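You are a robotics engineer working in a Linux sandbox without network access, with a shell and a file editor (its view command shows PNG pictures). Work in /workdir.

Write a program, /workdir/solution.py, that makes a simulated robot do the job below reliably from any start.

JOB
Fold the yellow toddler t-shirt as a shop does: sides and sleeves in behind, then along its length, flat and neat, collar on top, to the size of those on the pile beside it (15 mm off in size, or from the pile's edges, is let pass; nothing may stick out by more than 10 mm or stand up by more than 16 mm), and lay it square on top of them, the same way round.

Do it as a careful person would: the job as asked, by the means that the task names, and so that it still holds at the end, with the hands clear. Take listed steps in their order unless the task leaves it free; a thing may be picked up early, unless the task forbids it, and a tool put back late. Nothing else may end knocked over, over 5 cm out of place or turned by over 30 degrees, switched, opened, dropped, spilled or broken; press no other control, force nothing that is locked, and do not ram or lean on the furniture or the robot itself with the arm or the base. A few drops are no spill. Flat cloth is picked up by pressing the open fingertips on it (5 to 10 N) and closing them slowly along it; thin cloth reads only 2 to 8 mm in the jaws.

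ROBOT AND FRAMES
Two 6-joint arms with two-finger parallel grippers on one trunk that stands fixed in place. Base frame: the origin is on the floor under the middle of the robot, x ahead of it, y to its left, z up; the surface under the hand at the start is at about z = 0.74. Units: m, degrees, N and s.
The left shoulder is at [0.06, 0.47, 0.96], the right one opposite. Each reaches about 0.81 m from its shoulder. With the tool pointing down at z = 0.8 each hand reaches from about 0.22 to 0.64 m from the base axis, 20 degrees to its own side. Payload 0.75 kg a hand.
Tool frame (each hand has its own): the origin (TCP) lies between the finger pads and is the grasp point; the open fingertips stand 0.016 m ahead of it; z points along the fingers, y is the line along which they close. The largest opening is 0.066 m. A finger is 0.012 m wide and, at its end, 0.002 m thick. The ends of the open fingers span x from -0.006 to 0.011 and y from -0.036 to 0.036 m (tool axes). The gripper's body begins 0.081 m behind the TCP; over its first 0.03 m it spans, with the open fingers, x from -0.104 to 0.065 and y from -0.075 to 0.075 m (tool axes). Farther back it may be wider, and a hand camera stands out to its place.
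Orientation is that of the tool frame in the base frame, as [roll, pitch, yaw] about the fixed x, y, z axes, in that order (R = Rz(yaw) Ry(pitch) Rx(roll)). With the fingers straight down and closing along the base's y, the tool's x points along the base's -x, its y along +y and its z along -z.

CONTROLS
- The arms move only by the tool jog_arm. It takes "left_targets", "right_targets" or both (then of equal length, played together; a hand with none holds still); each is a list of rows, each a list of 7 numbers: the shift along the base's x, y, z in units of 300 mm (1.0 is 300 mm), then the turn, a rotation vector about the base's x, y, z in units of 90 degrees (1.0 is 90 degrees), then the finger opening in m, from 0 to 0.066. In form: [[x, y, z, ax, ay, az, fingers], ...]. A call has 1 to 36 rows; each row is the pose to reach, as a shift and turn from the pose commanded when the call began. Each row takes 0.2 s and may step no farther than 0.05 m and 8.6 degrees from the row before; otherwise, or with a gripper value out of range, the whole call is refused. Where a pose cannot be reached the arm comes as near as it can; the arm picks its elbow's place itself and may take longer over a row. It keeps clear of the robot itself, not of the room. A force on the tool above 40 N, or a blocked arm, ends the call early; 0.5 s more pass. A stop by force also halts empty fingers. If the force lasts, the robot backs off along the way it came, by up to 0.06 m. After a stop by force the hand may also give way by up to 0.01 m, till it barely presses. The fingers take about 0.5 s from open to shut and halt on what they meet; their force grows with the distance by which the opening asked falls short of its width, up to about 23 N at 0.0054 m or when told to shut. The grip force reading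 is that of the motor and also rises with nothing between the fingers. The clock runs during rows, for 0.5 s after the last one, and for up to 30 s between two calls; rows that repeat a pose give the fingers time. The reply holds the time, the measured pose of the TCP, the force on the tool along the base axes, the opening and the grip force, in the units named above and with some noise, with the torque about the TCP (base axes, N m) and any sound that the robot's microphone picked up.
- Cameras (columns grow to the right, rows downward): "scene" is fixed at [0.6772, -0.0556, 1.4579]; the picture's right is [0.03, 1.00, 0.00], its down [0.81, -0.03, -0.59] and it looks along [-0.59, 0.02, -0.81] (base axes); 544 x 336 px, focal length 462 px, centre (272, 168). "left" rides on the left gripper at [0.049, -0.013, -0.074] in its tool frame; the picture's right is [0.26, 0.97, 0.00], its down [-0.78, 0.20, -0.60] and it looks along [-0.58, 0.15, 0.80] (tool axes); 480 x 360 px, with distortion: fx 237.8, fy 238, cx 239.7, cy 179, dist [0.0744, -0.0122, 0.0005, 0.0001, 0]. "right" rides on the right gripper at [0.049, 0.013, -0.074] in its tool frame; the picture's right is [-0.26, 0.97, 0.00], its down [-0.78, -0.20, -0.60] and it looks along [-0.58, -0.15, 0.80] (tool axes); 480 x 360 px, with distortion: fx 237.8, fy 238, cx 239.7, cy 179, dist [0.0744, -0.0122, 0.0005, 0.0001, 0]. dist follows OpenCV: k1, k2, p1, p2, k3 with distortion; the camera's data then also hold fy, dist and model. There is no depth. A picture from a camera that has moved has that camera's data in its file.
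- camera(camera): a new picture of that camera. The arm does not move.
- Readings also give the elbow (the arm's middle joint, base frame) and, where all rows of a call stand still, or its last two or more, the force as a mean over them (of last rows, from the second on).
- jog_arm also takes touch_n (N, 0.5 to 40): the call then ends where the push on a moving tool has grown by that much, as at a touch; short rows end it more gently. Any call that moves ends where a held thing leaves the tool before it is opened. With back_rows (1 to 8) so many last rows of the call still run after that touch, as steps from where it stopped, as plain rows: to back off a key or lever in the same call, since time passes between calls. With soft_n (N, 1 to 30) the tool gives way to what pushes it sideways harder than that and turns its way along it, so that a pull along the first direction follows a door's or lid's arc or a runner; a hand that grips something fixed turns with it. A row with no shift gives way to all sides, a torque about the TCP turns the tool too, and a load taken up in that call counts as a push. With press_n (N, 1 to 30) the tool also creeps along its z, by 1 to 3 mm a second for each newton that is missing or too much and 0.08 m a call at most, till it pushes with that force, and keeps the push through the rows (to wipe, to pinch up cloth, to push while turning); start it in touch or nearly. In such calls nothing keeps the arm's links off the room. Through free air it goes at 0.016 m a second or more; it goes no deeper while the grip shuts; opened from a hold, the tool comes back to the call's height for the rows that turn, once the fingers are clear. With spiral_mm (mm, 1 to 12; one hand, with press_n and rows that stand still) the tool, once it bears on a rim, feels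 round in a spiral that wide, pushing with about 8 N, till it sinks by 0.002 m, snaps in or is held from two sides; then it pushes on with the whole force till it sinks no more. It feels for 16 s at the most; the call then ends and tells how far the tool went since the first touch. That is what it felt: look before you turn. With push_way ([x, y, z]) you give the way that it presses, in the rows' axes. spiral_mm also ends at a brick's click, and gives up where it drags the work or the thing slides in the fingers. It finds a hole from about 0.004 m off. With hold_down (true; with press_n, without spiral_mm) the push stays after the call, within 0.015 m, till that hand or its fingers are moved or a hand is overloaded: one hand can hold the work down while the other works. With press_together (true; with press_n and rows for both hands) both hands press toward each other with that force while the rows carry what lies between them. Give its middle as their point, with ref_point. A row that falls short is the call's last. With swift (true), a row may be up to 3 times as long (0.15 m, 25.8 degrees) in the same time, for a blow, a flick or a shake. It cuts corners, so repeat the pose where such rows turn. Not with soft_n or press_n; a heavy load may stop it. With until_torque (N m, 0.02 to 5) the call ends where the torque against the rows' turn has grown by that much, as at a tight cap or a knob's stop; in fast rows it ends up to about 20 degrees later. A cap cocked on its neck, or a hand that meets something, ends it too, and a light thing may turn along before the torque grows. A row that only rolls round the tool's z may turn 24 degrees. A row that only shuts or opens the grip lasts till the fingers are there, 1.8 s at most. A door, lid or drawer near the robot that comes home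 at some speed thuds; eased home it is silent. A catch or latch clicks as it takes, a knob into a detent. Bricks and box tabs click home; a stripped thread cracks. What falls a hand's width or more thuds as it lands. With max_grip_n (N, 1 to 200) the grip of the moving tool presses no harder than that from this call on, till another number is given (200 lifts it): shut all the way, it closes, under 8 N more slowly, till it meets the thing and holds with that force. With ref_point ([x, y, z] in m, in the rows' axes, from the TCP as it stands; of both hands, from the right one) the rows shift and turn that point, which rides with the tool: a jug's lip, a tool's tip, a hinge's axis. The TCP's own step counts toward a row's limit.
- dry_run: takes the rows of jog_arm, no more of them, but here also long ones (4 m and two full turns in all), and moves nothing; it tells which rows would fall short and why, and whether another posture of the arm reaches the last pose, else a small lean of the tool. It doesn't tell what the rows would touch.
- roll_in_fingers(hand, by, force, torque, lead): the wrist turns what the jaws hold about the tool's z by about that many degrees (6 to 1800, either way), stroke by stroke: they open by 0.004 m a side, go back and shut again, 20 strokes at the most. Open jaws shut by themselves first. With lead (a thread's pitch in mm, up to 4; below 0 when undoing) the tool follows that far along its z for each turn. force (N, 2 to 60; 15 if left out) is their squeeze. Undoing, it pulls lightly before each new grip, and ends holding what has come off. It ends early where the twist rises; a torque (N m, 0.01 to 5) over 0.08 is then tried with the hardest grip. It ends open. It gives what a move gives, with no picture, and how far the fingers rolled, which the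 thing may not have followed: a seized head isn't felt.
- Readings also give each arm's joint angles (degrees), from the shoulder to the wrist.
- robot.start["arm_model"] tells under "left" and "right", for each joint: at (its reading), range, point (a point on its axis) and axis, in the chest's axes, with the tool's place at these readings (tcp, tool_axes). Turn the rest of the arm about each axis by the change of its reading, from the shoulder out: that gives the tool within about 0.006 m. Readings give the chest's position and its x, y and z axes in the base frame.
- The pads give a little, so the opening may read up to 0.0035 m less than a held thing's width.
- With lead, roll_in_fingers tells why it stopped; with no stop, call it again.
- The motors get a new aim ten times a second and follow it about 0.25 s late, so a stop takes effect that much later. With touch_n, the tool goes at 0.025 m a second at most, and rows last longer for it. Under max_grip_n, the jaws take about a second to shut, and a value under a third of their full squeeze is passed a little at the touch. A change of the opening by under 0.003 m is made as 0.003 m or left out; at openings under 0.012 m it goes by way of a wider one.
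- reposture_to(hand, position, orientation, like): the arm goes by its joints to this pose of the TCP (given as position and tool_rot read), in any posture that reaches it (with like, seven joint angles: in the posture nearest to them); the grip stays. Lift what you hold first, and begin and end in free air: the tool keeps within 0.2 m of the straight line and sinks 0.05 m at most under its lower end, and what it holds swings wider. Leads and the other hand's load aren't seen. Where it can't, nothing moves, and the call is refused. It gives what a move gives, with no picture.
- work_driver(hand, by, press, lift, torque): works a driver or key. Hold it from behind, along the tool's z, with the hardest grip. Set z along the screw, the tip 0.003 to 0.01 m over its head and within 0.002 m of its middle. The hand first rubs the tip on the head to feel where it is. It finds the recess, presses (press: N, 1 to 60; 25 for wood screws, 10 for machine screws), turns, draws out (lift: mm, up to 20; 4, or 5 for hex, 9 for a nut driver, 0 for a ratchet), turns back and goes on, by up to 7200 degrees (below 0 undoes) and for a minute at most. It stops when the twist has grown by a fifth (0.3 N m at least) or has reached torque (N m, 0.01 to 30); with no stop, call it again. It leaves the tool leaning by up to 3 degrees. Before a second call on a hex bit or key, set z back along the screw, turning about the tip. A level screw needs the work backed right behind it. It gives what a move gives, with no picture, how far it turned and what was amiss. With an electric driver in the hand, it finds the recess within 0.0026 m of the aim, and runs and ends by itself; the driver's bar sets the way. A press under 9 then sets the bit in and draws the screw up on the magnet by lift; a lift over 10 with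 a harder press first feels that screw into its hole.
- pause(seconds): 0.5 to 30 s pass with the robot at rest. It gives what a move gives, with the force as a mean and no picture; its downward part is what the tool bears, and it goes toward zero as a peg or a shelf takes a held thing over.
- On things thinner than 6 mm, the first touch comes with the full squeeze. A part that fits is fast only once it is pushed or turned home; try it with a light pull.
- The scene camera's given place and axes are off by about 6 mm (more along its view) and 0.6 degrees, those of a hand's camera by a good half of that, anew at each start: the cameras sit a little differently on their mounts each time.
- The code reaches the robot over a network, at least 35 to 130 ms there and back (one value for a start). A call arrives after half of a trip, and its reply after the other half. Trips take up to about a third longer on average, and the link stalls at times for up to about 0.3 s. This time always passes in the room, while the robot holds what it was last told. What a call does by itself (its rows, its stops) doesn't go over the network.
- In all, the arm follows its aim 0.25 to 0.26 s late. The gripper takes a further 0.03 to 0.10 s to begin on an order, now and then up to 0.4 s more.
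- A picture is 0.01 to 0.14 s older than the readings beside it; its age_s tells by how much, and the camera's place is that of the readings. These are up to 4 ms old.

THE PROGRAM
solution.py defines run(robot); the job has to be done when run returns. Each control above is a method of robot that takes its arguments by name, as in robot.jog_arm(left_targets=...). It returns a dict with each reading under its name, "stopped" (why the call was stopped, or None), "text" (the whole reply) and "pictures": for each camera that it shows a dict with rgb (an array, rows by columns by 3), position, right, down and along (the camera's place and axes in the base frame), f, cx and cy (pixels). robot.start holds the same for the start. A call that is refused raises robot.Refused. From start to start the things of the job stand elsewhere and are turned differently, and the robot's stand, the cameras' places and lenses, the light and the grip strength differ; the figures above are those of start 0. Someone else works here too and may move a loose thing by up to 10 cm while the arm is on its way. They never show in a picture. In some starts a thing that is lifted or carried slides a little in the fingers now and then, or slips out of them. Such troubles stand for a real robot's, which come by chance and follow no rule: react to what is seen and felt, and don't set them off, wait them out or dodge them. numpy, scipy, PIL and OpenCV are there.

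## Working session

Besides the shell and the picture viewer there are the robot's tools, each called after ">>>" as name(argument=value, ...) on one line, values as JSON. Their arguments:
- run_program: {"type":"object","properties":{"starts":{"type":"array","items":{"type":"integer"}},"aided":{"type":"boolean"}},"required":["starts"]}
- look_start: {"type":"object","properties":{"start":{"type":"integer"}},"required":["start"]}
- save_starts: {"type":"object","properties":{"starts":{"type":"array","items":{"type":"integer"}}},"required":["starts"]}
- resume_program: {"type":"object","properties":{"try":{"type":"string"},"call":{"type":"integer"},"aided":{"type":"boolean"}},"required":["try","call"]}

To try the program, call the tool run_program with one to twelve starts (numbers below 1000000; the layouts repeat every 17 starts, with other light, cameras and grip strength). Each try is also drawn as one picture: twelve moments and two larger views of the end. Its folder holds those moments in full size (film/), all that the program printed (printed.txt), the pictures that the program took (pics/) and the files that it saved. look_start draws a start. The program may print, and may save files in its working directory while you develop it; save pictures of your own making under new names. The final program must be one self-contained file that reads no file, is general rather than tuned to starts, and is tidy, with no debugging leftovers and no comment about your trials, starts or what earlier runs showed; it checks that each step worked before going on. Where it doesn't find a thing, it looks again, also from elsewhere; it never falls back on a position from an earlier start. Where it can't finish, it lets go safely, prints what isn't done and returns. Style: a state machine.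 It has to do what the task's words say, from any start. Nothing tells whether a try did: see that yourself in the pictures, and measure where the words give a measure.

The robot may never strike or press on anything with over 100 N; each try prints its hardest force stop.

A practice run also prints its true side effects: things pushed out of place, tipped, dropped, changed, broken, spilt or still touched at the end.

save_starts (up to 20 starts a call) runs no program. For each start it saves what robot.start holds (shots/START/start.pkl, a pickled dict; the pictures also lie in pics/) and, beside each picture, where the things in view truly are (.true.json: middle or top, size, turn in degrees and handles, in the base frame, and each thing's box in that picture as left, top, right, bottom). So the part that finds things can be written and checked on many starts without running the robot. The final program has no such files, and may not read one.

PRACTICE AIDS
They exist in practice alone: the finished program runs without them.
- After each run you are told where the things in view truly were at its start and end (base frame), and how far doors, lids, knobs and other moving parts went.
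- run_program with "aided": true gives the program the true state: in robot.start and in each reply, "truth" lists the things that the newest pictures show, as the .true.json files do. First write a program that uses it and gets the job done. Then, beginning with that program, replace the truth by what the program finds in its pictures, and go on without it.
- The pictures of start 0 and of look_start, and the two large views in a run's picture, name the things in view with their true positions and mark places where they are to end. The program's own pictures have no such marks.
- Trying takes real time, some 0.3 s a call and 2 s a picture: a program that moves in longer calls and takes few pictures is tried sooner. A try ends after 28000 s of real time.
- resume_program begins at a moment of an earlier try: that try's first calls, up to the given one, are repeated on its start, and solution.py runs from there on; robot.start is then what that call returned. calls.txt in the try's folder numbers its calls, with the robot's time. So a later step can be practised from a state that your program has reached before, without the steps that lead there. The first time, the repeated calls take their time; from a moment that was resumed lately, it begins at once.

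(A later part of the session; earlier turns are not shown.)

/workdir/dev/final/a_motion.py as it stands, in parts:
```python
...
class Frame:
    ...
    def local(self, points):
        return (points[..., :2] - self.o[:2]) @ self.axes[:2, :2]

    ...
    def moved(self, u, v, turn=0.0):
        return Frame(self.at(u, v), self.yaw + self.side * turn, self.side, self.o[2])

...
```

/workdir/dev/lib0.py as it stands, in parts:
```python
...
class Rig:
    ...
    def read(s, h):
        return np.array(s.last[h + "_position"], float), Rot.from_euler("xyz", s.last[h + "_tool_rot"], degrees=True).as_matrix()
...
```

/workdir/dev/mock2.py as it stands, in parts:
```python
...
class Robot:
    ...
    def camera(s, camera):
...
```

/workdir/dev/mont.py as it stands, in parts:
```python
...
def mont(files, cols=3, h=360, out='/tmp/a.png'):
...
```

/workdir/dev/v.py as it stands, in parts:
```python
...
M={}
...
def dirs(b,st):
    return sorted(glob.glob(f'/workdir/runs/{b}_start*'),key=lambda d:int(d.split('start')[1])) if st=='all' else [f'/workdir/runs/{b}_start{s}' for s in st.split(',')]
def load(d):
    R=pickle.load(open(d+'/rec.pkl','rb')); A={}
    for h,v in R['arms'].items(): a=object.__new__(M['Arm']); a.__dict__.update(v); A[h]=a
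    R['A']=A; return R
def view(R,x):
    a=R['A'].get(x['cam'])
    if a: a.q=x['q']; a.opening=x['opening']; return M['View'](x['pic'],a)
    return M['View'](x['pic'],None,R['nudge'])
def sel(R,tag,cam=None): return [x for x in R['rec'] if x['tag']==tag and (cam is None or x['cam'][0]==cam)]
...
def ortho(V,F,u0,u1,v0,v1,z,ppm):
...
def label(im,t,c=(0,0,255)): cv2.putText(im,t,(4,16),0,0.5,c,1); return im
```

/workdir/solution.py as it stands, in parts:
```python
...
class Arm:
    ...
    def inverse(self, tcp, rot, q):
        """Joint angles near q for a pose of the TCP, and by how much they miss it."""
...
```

>>> run_program(starts=[20406,20407,20408,20409,20410,20411,20412,20413,20414,20415,20416,20417], aided=false)

```text
start 20406: the program ran to its end; ended at 263 s after 196 calls; force stops 0; side effects: none; picture: runs/028_start20406/film.png
truly, at the start (base frame, m): yellow toddler t-shirt middle [0.458, 0.035, 0.742], its own corners (two of the hem, then the upper outer ends) [[0.218, -0.048, 0.742], [0.308, 0.239, 0.743], [0.624, 0.224, 0.743], [0.487, -0.215, 0.743]], the middle of its top edge [0.631, -0.019, 0.742], 100% lying open; folded blue t-shirt middle [0.516, -0.366, 0.77], turned -107.0 degrees; folded green t-shirt middle [0.516, -0.375, 0.75], turned -110.0 degrees
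truly, at the end (base frame, m): yellow toddler t-shirt middle [0.501, -0.365, 0.792], its own corners (two of the hem, then the upper outer ends) [[0.601, -0.355, 0.792], [0.573, -0.401, 0.789], [0.535, -0.325, 0.794], [0.508, -0.414, 0.789]], the middle of its top edge [0.595, -0.382, 0.789], 27% lying open; folded blue t-shirt middle [0.516, -0.366, 0.77], turned -107.0 degrees; folded green t-shirt middle [0.516, -0.375, 0.75], turned -110.0 degrees
The shirt lies folded on the pile.

start 20407: the program ran to its end; ended at 275 s after 207 calls; force stops 0; side effects: none; picture: runs/028_start20407/film.png
truly, at the start (base frame, m): yellow toddler t-shirt middle [0.411, 0.018, 0.742], its own corners (two of the hem, then the upper outer ends) [[0.202, -0.127, 0.742], [0.21, 0.174, 0.742], [0.518, 0.245, 0.743], [0.506, -0.215, 0.743]], the middle of its top edge [0.591, 0.013, 0.742], 100% lying open; folded blue t-shirt middle [0.337, -0.364, 0.77], turned -73.0 degrees; folded green t-shirt middle [0.345, -0.364, 0.75], turned -75.0 degrees
truly, at the end (base frame, m): yellow toddler t-shirt middle [0.329, -0.373, 0.791], its own corners (two of the hem, then the upper outer ends) [[0.403, -0.306, 0.79], [0.417, -0.367, 0.791], [0.341, -0.333, 0.792], [0.363, -0.409, 0.79]], the middle of its top edge [0.419, -0.344, 0.788], 28% lying open; folded blue t-shirt middle [0.337, -0.364, 0.77], turned -73.0 degrees; folded green t-shirt middle [0.345, -0.364, 0.75], turned -75.0 degrees
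The shirt lies folded on the pile.

start 20408: the program ran to its end; ended at 293 s after 215 calls; force stops 0; side effects: none; picture: runs/028_start20408/film.png
truly, at the start (base frame, m): yellow toddler t-shirt middle [0.421, 0.048, 0.742], its own corners (two of the hem, then the upper outer ends) [[0.266, -0.153, 0.742], [0.182, 0.136, 0.743], [0.453, 0.298, 0.743], [0.582, -0.145, 0.743]], the middle of its top edge [0.594, 0.099, 0.742], 100% lying open; folded blue t-shirt middle [0.298, -0.39, 0.77], turned -118.0 degrees; folded green t-shirt middle [0.295, -0.398, 0.75], turned -121.0 degrees
truly, at the end (base frame, m): yellow toddler t-shirt middle [0.295, -0.389, 0.79], its own corners (two of the hem, then the upper outer ends) [[0.412, -0.376, 0.789], [0.357, -0.471, 0.791], [0.342, -0.374, 0.791], [0.312, -0.424, 0.786]], the middle of its top edge [0.371, -0.442, 0.788], 30% lying open; folded blue t-shirt middle [0.294, -0.4, 0.77], turned -118.0 degrees; folded green t-shirt middle [0.295, -0.399, 0.75], turned -121.0 degrees
Not done: the shirt sticks out over the pile.

start 20409: the program ran to its end; ended at 284 s after 223 calls; force stops 0; side effects: none; picture: runs/028_start20409/film.png
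truly, at the start (base frame, m): yellow toddler t-shirt middle [0.445, 0.024, 0.742], its own corners (two of the hem, then the upper outer ends) [[0.23, -0.113, 0.742], [0.251, 0.188, 0.742], [0.561, 0.246, 0.743], [0.53, -0.213, 0.743]], the middle of its top edge [0.624, 0.011, 0.742], 100% lying open; folded blue t-shirt middle [0.484, -0.399, 0.77], turned -100.0 degrees; folded green t-shirt middle [0.488, -0.406, 0.75], turned -102.0 degrees
truly, at the end (base frame, m): yellow toddler t-shirt middle [0.47, -0.394, 0.792], its own corners (two of the hem, then the upper outer ends) [[0.56, -0.37, 0.79], [0.548, -0.422, 0.793], [0.514, -0.362, 0.794], [0.487, -0.435, 0.789]], the middle of its top edge [0.569, -0.406, 0.785], 28% lying open; folded blue t-shirt middle [0.485, -0.399, 0.77], turned -100.0 degrees; folded green t-shirt middle [0.488, -0.406, 0.75], turned -102.0 degrees
The shirt lies folded on the pile.

start 20410: the program ran to its end; ended at 238 s after 166 calls; force stops 0; side effects: none; picture: runs/028_start20410/film.png
truly, at the start (base frame, m): yellow toddler t-shirt middle [0.464, -0.062, 0.742], its own corners (two of the hem, then the upper outer ends) [[0.266, -0.222, 0.742], [0.252, 0.079, 0.742], [0.554, 0.173, 0.743], [0.576, -0.287, 0.743]], the middle of its top edge [0.644, -0.053, 0.742], 100% lying open; folded blue t-shirt middle [0.456, -0.434, 0.77], turned -112.0 degrees; folded green t-shirt middle [0.455, -0.443, 0.75], turned -114.0 degrees
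truly, at the end (base frame, m): yellow toddler t-shirt middle [0.447, -0.431, 0.791], its own corners (two of the hem, then the upper outer ends) [[0.548, -0.417, 0.79], [0.522, -0.495, 0.79], [0.481, -0.412, 0.79], [0.467, -0.451, 0.785]], the middle of its top edge [0.537, -0.459, 0.789], 30% lying open; folded blue t-shirt middle [0.456, -0.434, 0.77], turned -112.0 degrees; folded green t-shirt middle [0.455, -0.443, 0.75], turned -114.0 degrees
Not done: the shirt sticks out over the pile.

start 20411: the program ran to its end; ended at 260 s after 180 calls; force stops 1, the hardest at 40 N; side effects: none; picture: runs/028_start20411/film.png
truly, at the start (base frame, m): yellow toddler t-shirt middle [0.486, -0.068, 0.742], its own corners (two of the hem, then the upper outer ends) [[0.288, -0.227, 0.742], [0.274, 0.074, 0.743], [0.577, 0.167, 0.743], [0.597, -0.293, 0.743]], the middle of its top edge [0.666, -0.06, 0.742], 100% lying open; folded blue t-shirt middle [0.48, -0.498, 0.77], turned -118.0 degrees; folded green t-shirt middle [0.478, -0.506, 0.75], turned -120.0 degrees
truly, at the end (base frame, m): yellow toddler t-shirt middle [0.471, -0.496, 0.79], its own corners (two of the hem, then the upper outer ends) [[0.58, -0.503, 0.788], [0.533, -0.572, 0.79], [0.501, -0.475, 0.792], [0.474, -0.542, 0.79]], the middle of its top edge [0.555, -0.539, 0.788], 30% lying open; folded blue t-shirt middle [0.48, -0.498, 0.77], turned -118.0 degrees; folded green t-shirt middle [0.478, -0.506, 0.75], turned -120.0 degrees
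The shirt lies folded on the pile.

start 20412: the program ran to its end; ended at 217 s after 155 calls; force stops 0; side effects: none; picture: runs/028_start20412/film.png
truly, at the start (base frame, m): yellow toddler t-shirt middle [0.461, 0.031, 0.742], its own corners (two of the hem, then the upper outer ends) [[0.254, -0.117, 0.742], [0.258, 0.184, 0.742], [0.565, 0.26, 0.743], [0.559, -0.201, 0.743]], the middle of its top edge [0.641, 0.029, 0.742], 100% lying open; folded blue t-shirt middle [0.379, -0.396, 0.77], turned -117.0 degrees; folded green t-shirt middle [0.376, -0.405, 0.75], turned -120.0 degrees
truly, at the end (base frame, m): yellow toddler t-shirt middle [0.371, -0.391, 0.791], its own corners (two of the hem, then the upper outer ends) [[0.473, -0.386, 0.791], [0.447, -0.45, 0.789], [0.411, -0.36, 0.792], [0.374, -0.439, 0.789]], the middle of its top edge [0.456, -0.436, 0.789], 28% lying open; folded blue t-shirt middle [0.379, -0.396, 0.77], turned -117.0 degrees; folded green t-shirt middle [0.376, -0.405, 0.75], turned -120.0 degrees
The shirt lies folded on the pile.

start 20413: the program ran to its end; ended at 264 s after 193 calls; force stops 0; side effects: none; picture: runs/028_start20413/film.png
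truly, at the start (base frame, m): yellow toddler t-shirt middle [0.441, 0.047, 0.742], its own corners (two of the hem, then the upper outer ends) [[0.241, -0.11, 0.742], [0.231, 0.191, 0.742], [0.535, 0.28, 0.743], [0.549, -0.18, 0.743]], the middle of its top edge [0.621, 0.053, 0.742], 100% lying open; folded blue t-shirt middle [0.473, -0.401, 0.77], turned -77.0 degrees; folded green t-shirt middle [0.481, -0.403, 0.75], turned -80.0 degrees
truly, at the end (base frame, m): yellow toddler t-shirt middle [0.461, -0.407, 0.791], its own corners (two of the hem, then the upper outer ends) [[0.532, -0.339, 0.791], [0.553, -0.415, 0.786], [0.481, -0.36, 0.794], [0.503, -0.442, 0.791]], the middle of its top edge [0.552, -0.377, 0.784], 27% lying open; folded blue t-shirt middle [0.474, -0.403, 0.77], turned -77.0 degrees; folded green t-shirt middle [0.481, -0.403, 0.75], turned -79.0 degrees
The shirt lies folded on the pile.

start 20414: the program ran to its end; ended at 239 s after 185 calls; force stops 0; side effects: none; picture: runs/028_start20414/film.png
truly, at the start (base frame, m): yellow toddler t-shirt middle [0.496, 0.034, 0.742], its own corners (two of the hem, then the upper outer ends) [[0.255, -0.047, 0.742], [0.348, 0.24, 0.742], [0.664, 0.222, 0.743], [0.522, -0.217, 0.743]], the middle of its top edge [0.668, -0.022, 0.742], 100% lying open
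truly, at the end (base frame, m): yellow toddler t-shirt middle [0.508, -0.357, 0.791], its own corners (two of the hem, then the upper outer ends) [[0.607, -0.331, 0.789], [0.594, -0.377, 0.797], [0.531, -0.318, 0.793], [0.531, -0.407, 0.79]], the middle of its top edge [0.602, -0.352, 0.789], 27% lying open; folded blue t-shirt middle [0.518, -0.358, 0.77], turned -91.0 degrees; folded green t-shirt middle [0.524, -0.364, 0.75], turned -93.0 degrees
The shirt lies folded on the pile.

start 20415: the program ran to its end; ended at 260 s after 193 calls; force stops 0; side effects: none; picture: runs/028_start20415/film.png
truly, at the start (base frame, m): yellow toddler t-shirt middle [0.412, -0.064, 0.742], its own corners (two of the hem, then the upper outer ends) [[0.208, -0.216, 0.742], [0.206, 0.086, 0.742], [0.512, 0.167, 0.743], [0.513, -0.29, 0.742]], the middle of its top edge [0.592, -0.063, 0.742], 100% lying open
truly, at the end (base frame, m): yellow toddler t-shirt middle [0.505, -0.372, 0.791], its own corners (two of the hem, then the upper outer ends) [[0.568, -0.29, 0.79], [0.59, -0.369, 0.794], [0.518, -0.322, 0.793], [0.545, -0.414, 0.789]], the middle of its top edge [0.597, -0.333, 0.782], 28% lying open; folded blue t-shirt middle [0.518, -0.367, 0.77], turned -71.0 degrees; folded green t-shirt middle [0.525, -0.366, 0.75], turned -74.0 degrees
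Not done: a layer of the shirt sticks out.

start 20416: the program ran to its end; ended at 268 s after 197 calls; force stops 0; side effects: none; picture: runs/028_start20416/film.png
truly, at the start (base frame, m): yellow toddler t-shirt middle [0.472, -0.039, 0.742], its own corners (two of the hem, then the upper outer ends) [[0.272, -0.196, 0.742], [0.262, 0.104, 0.743], [0.565, 0.195, 0.743], [0.581, -0.265, 0.743]], the middle of its top edge [0.652, -0.033, 0.742], 100% lying open; folded blue t-shirt middle [0.413, -0.443, 0.77], turned -100.0 degrees; folded green t-shirt middle [0.416, -0.451, 0.75], turned -103.0 degrees
truly, at the end (base frame, m): yellow toddler t-shirt middle [0.402, -0.443, 0.79], its own corners (two of the hem, then the upper outer ends) [[0.503, -0.387, 0.79], [0.474, -0.497, 0.79], [0.436, -0.417, 0.79], [0.431, -0.469, 0.786]], the middle of its top edge [0.5, -0.455, 0.782], 31% lying open; folded blue t-shirt middle [0.414, -0.443, 0.77], turned -100.0 degrees; folded green t-shirt middle [0.416, -0.451, 0.75], turned -103.0 degrees
The shirt lies folded on the pile.

start 20417: the program ran to its end; ended at 254 s after 179 calls; force stops 0; side effects: none; picture: runs/028_start20417/film.png
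truly, at the start (base frame, m): yellow toddler t-shirt middle [0.416, 0.019, 0.742], its own corners (two of the hem, then the upper outer ends) [[0.245, -0.169, 0.742], [0.185, 0.126, 0.743], [0.469, 0.265, 0.743], [0.56, -0.187, 0.743]], the middle of its top edge [0.592, 0.055, 0.742], 100% lying open; folded blue t-shirt middle [0.438, -0.461, 0.77], turned -94.0 degrees; folded green t-shirt middle [0.443, -0.468, 0.75], turned -96.0 degrees
truly, at the end (base frame, m): yellow toddler t-shirt middle [0.424, -0.457, 0.791], its own corners (two of the hem, then the upper outer ends) [[0.509, -0.415, 0.791], [0.508, -0.491, 0.787], [0.449, -0.424, 0.791], [0.451, -0.489, 0.789]], the middle of its top edge [0.52, -0.461, 0.782], 29% lying open; folded blue t-shirt middle [0.438, -0.461, 0.77], turned -94.0 degrees; folded green t-shirt middle [0.443, -0.468, 0.75], turned -96.0 degrees
The shirt lies folded on the pile.
```

```bash
cd /workdir/dev; cp /workdir/solution.py /tmp/solution_028.py; cat > mkrec.py <<'E'
"""mkrec.py BATCH: rebuild rec.pkl of clean runs from their saved pictures"""
from v import *
import json, copy
from multiprocessing import Pool
S0=pickle.load(open('/workdir/shots/0/start.pkl','rb'))
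def one(d):
    A={h:M['Arm'](h,S0) for h in('left','right')}; rec=[]; q0={h:A[h].q.copy() for h in A}
    for f in sorted(glob.glob(d+'/pics/*.json')):
        if 'true' in f: continue
        p=json.load(open(f)); p['rgb']=cv2.imread(f[:-5]+'.png')[...,::-1].copy(); n,cam=os.path.basename(f)[:-5].split('_'); a=A.get(cam); q=None
        if a:
            c,R=M['camera_pose'](p); rot=R@a.camera[1].T; tcp=c-rot@a.camera[0]; best=None
            for j in (0,60,-60,120,-120):
                s=q0[cam].copy(); s[5]=np.radians(j); q,miss=a.inverse(tcp,rot,s)
                if best is None or miss<best[1]: best=q,miss
                if miss<1e-3: break
            q=best[0]
        rec.append(dict(pic=p,n=int(n),cam=cam,q=q,opening=.0659 if a else None,truth={},tag=''))
    R=dict(A=A,nudge=np.zeros(6)); V=[view(R,x) for x in rec[:11]]; poly=M['joined'](M['PATTERN'],M['PATTERN'])
    pose,_=M['rough_pose'](V,poly,np.arange(-60,61,4)); S=[(V,pose)]; M['calibrate'](S,list(A.values()))
    k=11
    while rec[k]['cam']!='left': k+=1
    V=[view(R,x) for x in rec[k:k+4]]; pose,cover=M['rough_pose'](V,poly,np.arange(-60,61,4))
    if cover>.5: M['calibrate'](S+[(V,pose)],list(A.values()))
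    k=len(rec)
    while k>=5 and all(x['cam']=='right' for x in rec[k-5:k]):
        for x in rec[k-5:k]: x['tag']='inspect'
        k-=5
    pickle.dump(dict(rec=rec,arms={h:dict(a.__dict__,goal=None,sent=None) for h,a in A.items()},nudge=np.zeros(6),pile=None),open(d+'/rec.pkl','wb'))
    return d[-5:],(len(rec)-k)//5
if __name__=='__main__':
    with Pool(2) as P: print(P.map(one,dirs(sys.argv[1],'all')))
E
time python3 mkrec.py 028
```

```text
[('20406', 5), ('20407', 6), ('20408', 6), ('20409', 5), ('20410', 2), ('20411', 2), ('20412', 2), ('20413', 5), ('20414', 4), ('20415', 4), ('20416', 5), ('20417', 4)]
real	0m24.983s
user	0m43.795s
sys	0m1.594s
```

```bash
cd /workdir/dev; cat > judge.py <<'E'
"""judge.py BATCH [starts]: final views of clean runs, registered by the true neck, with the true pile's rectangle"""
from v import *
from truths import T
ims=[]; ppm=1400; rounds=len(sys.argv)>2
for d in dirs(sys.argv[1],sys.argv[2] if rounds else 'all'):
    n=int(d.split('start')[1]); R=load(d); xs=sel(R,'inspect'); mid,neck,(px,py,yaw)=T[n]; P=M['Frame']([px,py],yaw+90,1,.78)
    V=[view(R,x) for x in xs[-5:]]; cl,nu,nv=M['find_collar'](V,P,.013); tn=P.local(np.array(neck)); off=np.array([nu,nv])-tn; F=P.moved(*off); half=np.array([.0995,.09])
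    for k in (range(0,len(xs),5) if rounds else [len(xs)-5]):
        V=[view(R,x) for x in xs[k:k+5]]; sides,fold=M['extents'](V,F,half); L=M['ledge'](V[-1],F,1),M['ledge'](V[0],F,-1)
        u,v,H=M['relief'](V,F); top=(M['ndi'].grey_opening(np.nan_to_num(H),11)*((abs(u+.01)<.075)&(abs(v)<.075))).max()
        r=lambda x:np.round(1e3*np.array(x)).astype(int).tolist()
        print(n,'L',n%17,'true c',r(P.local(np.array(mid))),'neck',r(tn),'cal',r(off),'sides',r(sides),'fold',r(fold),'ledges',r(L),'top',r(top))
        im=ortho(V,F,-.14,.14,-.14,.14,0.014,ppm)
        cv2.rectangle(im,(int(.05*ppm),int(.0405*ppm)),(int(.23*ppm),int(.2395*ppm)),(255,0,0),1); cv2.rectangle(im,(int(.04*ppm),int(.0305*ppm)),(int(.24*ppm),int(.2495*ppm)),(0,0,255),1)
        ims.append(label(im,f'{n} {k//5}'))
mont(ims,4,ims[0].shape[0])
E
cat > truths.py <<'E'
T={20406:([.501,-.365],[.595,-.382],(.516,-.366,-107)),20407:([.329,-.373],[.419,-.344],(.337,-.364,-73)),
20408:([.295,-.389],[.371,-.442],(.294,-.4,-118)),20409:([.47,-.394],[.569,-.406],(.485,-.399,-100)),
20410:([.447,-.431],[.537,-.459],(.456,-.434,-112)),20411:([.471,-.496],[.555,-.539],(.48,-.498,-118)),
20412:([.371,-.391],[.456,-.436],(.379,-.396,-117)),20413:([.461,-.407],[.552,-.377],(.474,-.403,-77)),
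20414:([.508,-.357],[.602,-.352],(.518,-.358,-91)),20415:([.505,-.372],[.597,-.333],(.518,-.367,-71)),
20416:([.402,-.443],[.5,-.455],(.414,-.443,-100)),20417:([.424,-.457],[.52,-.461],(.438,-.461,-94))}
E
python3 judge.py 028
```

```text
20406 L 6 true c [-15, -3] neck [80, 8] cal [4, 3] sides [[80, 87], [87, 87]] fold [104, 101] ledges [0, 0] top 33
20407 L 7 true c [-10, -6] neck [84, -5] cal [4, 7] sides [[76, 78], [101, 102]] fold [101, 98] ledges [5, 0] top 31
20408 L 8 true c [-4, 10] neck [88, -1] cal [-1, 2] sides [[96, 101], [82, 91]] fold [92, 90] ledges [0, 0] top 27
20409 L 9 true c [-16, 2] neck [84, 8] cal [8, 3] sides [[81, 93], [85, 88]] fold [108, 104] ledges [0, 0] top 30
20410 L 10 true c [-9, -1] neck [84, 7] cal [2, -2] sides [[86, 102], [94, 94]] fold [101, 97] ledges [0, 0] top 30
20411 L 11 true c [-9, -2] neck [85, -1] cal [1, 1] sides [[87, 90], [95, 98]] fold [96, 99] ledges [0, 0] top 30
20412 L 12 true c [-9, 1] neck [87, -1] cal [0, 0] sides [[85, 90], [89, 90]] fold [100, 92] ledges [5, 0] top 27
20413 L 13 true c [-14, -1] neck [82, 8] cal [2, 3] sides [[79, 91], [89, 88]] fold [108, 101] ledges [0, 0] top 33
20414 L 14 true c [-10, 1] neck [84, 7] cal [1, -1] sides [[81, 88], [82, 85]] fold [98, 100] ledges [0, 0] top 31
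20415 L 15 true c [-14, 0] neck [86, 6] cal [1, -1] sides [[86, 94], [86, 86]] fold [108, 102] ledges [12, 0] top 31
20416 L 16 true c [-12, -2] neck [87, 3] cal [-1, 6] sides [[84, 97], [101, 101]] fold [106, 104] ledges [0, 5] top 30
20417 L 0 true c [-14, 3] neck [82, 6] cal [1, 0] sides [[90, 98], [90, 90]] fold [107, 101] ledges [0, 0] top 31
```

View /tmp/a.png

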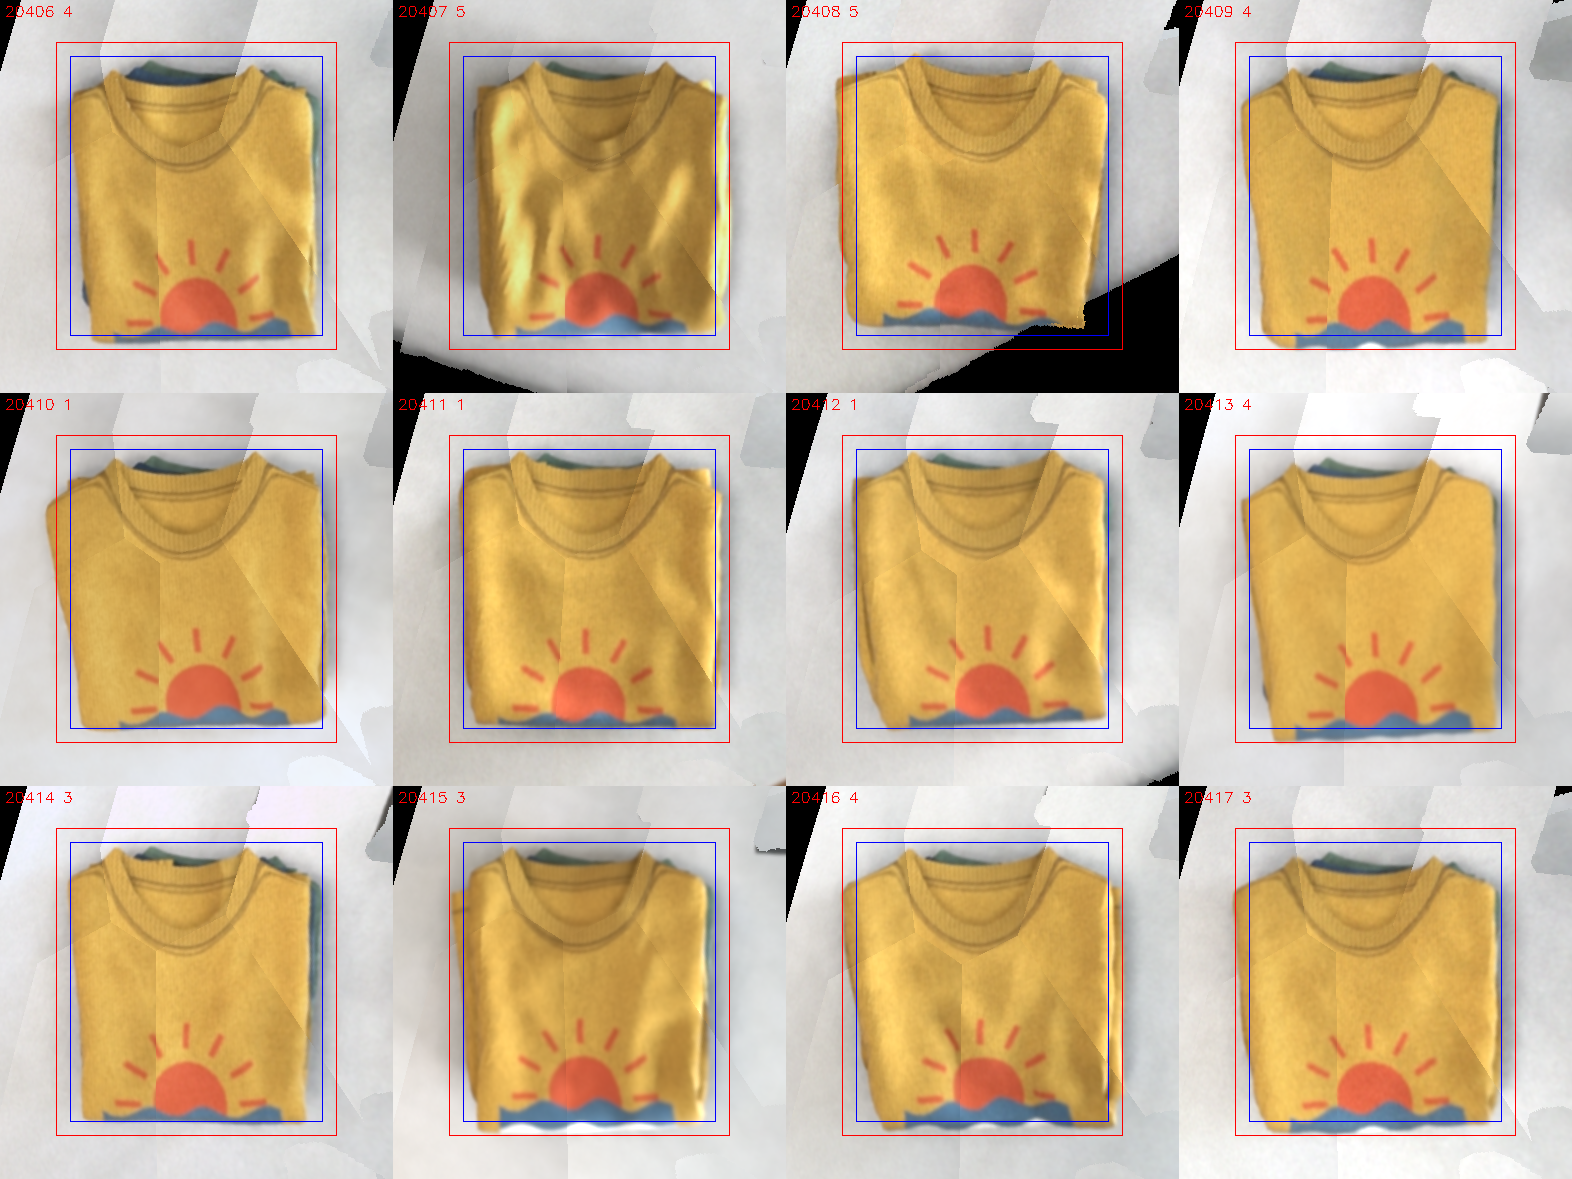

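```bash
cd /workdir/dev; python3 judge.py 028 20407,20408,20415,20416 | cut -d' ' -f1,12-; for s in 20407 20408 20415 20416; do echo $s $(awk '{printf "%s", substr($4,1,1)}' /workdir/runs/028_start$s/calls.txt | tail -c 110 | sed 's/jcjcjcjcjc/ I /g'); done; grep -n -i "stop" /workdir/runs/028_start20411/calls.txt | head -3
```

```text
20407 [4, 7] sides [[77, 83], [101, 95]] fold [104, 92] ledges [0, 0] top 51
20407 [4, 7] sides [[76, 83], [100, 95]] fold [107, 98] ledges [0, 0] top 33
20407 [4, 7] sides [[71, 77], [103, 100]] fold [108, 98] ledges [0, 0] top 34
20407 [4, 7] sides [[70, 78], [103, 101]] fold [108, 99] ledges [12, 22] top 33
20407 [4, 7] sides [[76, 79], [100, 102]] fold [100, 97] ledges [7, 0] top 33
20407 [4, 7] sides [[76, 78], [101, 102]] fold [101, 98] ledges [5, 0] top 31
20408 [-1, 2] sides [[97, 104], [82, 89]] fold [88, 81] ledges [0, 0] top 39
20408 [-1, 2] sides [[95, 103], [82, 91]] fold [89, 85] ledges [0, 0] top 25
20408 [-1, 2] sides [[104, 112], [72, 79]] fold [91, 89] ledges [0, 0] top 27
20408 [-1, 2] sides [[97, 102], [79, 89]] fold [92, 93] ledges [0, 0] top 27
20408 [-1, 2] sides [[96, 101], [81, 90]] fold [92, 90] ledges [0, 0] top 27
20408 [-1, 2] sides [[96, 101], [82, 91]] fold [92, 90] ledges [0, 0] top 27
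20415 [1, -1] sides [[85, 94], [86, 84]] fold [102, 97] ledges [11, 0] top 45
20415 [1, -1] sides [[86, 95], [86, 84]] fold [106, 97] ledges [10, 0] top 31
20415 [1, -1] sides [[86, 93], [86, 86]] fold [107, 101] ledges [12, 0] top 30
20415 [1, -1] sides [[86, 94], [86, 86]] fold [108, 102] ledges [12, 0] top 31
20416 [-1, 6] sides [[82, 99], [106, 99]] fold [113, 107] ledges [0, 7] top 51
20416 [-1, 6] sides [[81, 97], [105, 100]] fold [114, 106] ledges [0, 5] top 28
20416 [-1, 6] sides [[80, 95], [105, 101]] fold [115, 106] ledges [0, 5] top 31
20416 [-1, 6] sides [[84, 96], [101, 101]] fold [105, 104] ledges [0, 5] top 31
20416 [-1, 6] sides [[84, 97], [101, 101]] fold [106, 104] ledges [0, 5] top 30
20407 jjjjjcjcjcjcdjcjjjdjjjjcjcjjjj I jjj I jjjjj I jjjj I jjjjj I jj I j
20408 jcjcdjcjjjddjjjjcjcjcjcjjjj I jjj I jjjjj I jjjjjj I jjjjjj I jj I j
20415 cjccjccjccjjjccjjjjccjccjcjcjjjjjjjcjcjcjcdjcjjjdjjjjcjcjjjj I jjj I jjjj I jj I j
20416 cjccjcjcjjjjjjjcjcjcjcdjcjjjcdjjjjcjcjcjjjj I jjj I jjjjj I jjjjjj I jj I j
```

View /tmp/a.png

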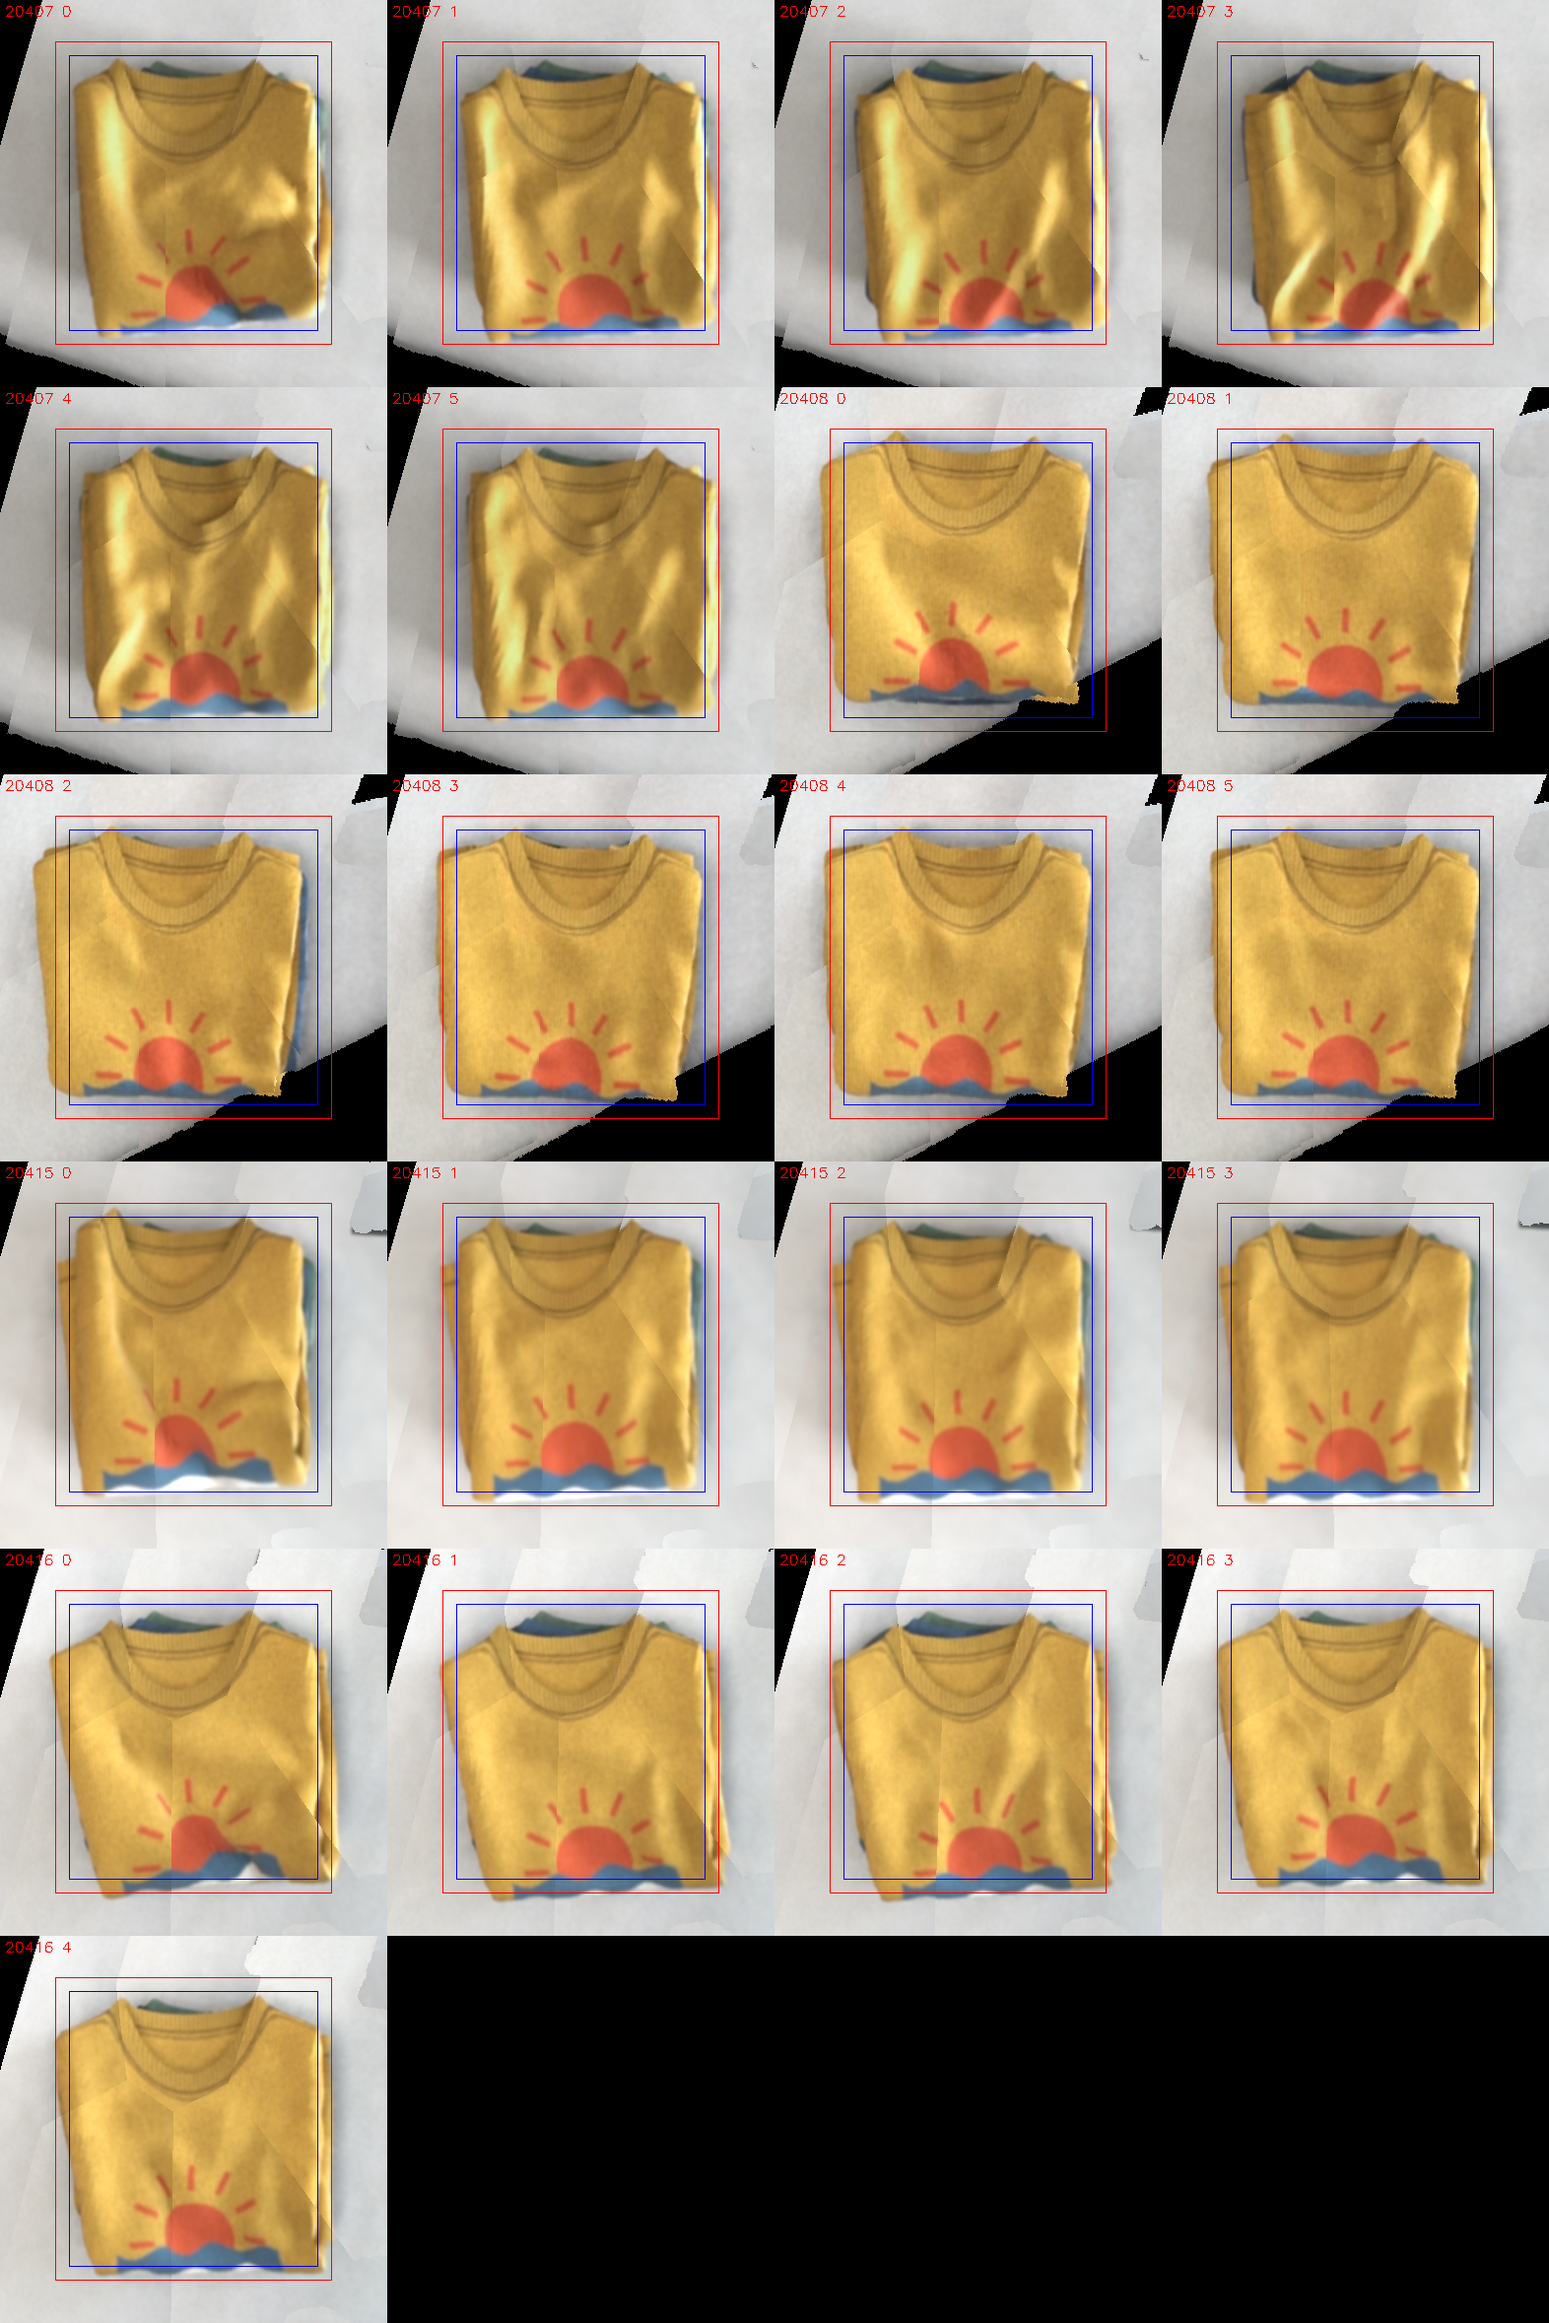

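```bash
cd /workdir/dev; python3 - <<'E'
import glob,re,numpy as np
A=[]
for d in sorted(glob.glob('/workdir/runs/02[4-7]_*')):
    t=open(d+'/log.txt').read()
    l=eval(re.findall(r'side left folds (\[.*?\])',t)[-1]); r=eval(re.findall(r'side right folds (\[.*?\])',t)[-1]); s=eval(re.findall(r'strip folds (\[.*?\])',t)[-1])
    m=re.findall(r'RESULT seen neck \[.*?\] \S+ sides (\[\[.*?\]\])',t)
    if len(m)<2: continue
    w=np.array(eval(m[1])).sum(0); A.append([int(d[14:17]),*l,*r,*s[:4],*w])
A=np.array(A,float); np.set_printoptions(linewidth=150,suppress=True)
print(A.mean(0).round(1)); print(A.std(0).round(1)); print(np.corrcoef(A.T)[-2:].round(2))
for b in (24,25,26,27): print(b,A[A[:,0]==b].mean(0).round(1))
for y in (-2,-1):
    X=np.c_[np.ones(len(A)),A[:,1:3]-A[:,1:3].mean(0)]; c=np.linalg.lstsq(X,A[:,y],rcond=None)[0]; print(c.round(2),(A[:,y]-X@c).std().round(1))
    X=np.c_[np.ones(len(A)),A[:,1:5]-A[:,1:5].mean(0)]; c=np.linalg.lstsq(X,A[:,y],rcond=None)[0]; print(c.round(2),(A[:,y]-X@c).std().round(1))
print(np.sort(A[:,-1]),np.sort(A[:,-2]))
E
```

```text
[ 25.5  74.   82.8  93.   87.9  73.   79.   85.4  89.8 174.5 183.6]
[ 1.1  7.   3.2  5.5  3.7  6.9  5.1  5.1  4.4  8.3 10.3]
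[[ 0.04  0.33  0.47  0.28  0.29  0.41  0.37  0.1   0.1   1.    0.74]
 [ 0.17  0.03  0.46  0.22  0.3   0.12  0.37 -0.01  0.15  0.74  1.  ]]
24 [ 24.   74.   81.4  93.6  87.4  73.4  75.5  86.7  90.4 172.1 176.5]
25 [ 25.   73.1  83.6  92.8  90.2  71.3  80.6  84.8  91.8 177.  189.1]
26 [ 26.   74.5  82.8  91.9  87.2  74.2  79.5  83.9  88.9 175.1 186.3]
27 [ 27.   74.2  83.4  93.8  86.8  73.2  80.6  86.   88.2 173.8 182.5]
[174.5    0.31   1.11] 7.0
[174.5    0.41   1.06   0.54   0.73] 5.9
[183.6   -0.07   1.48] 9.2
[183.6    0.02   1.43   0.45   0.88] 8.3
[146. 169. 170. 172. 173. 174. 174. 175. 176. 176. 176. 177. 177. 177. 178. 178. 178. 180. 181. 182. 182. 183. 183. 183. 183. 184. 185. 185. 185.
 185. 187. 187. 188. 188. 188. 188. 190. 191. 193. 194. 196. 196. 197. 198. 198. 201. 201. 205.] [163. 163. 163. 163. 164. 164. 164. 164. 165. 165. 167. 168. 168. 169. 170. 172. 172. 173. 173. 173. 173. 174. 174. 174. 174. 174. 174. 175. 175.
 175. 176. 177. 177. 177. 179. 179. 179. 179. 180. 180. 182. 182. 185. 186. 191. 192. 192. 198.]
```

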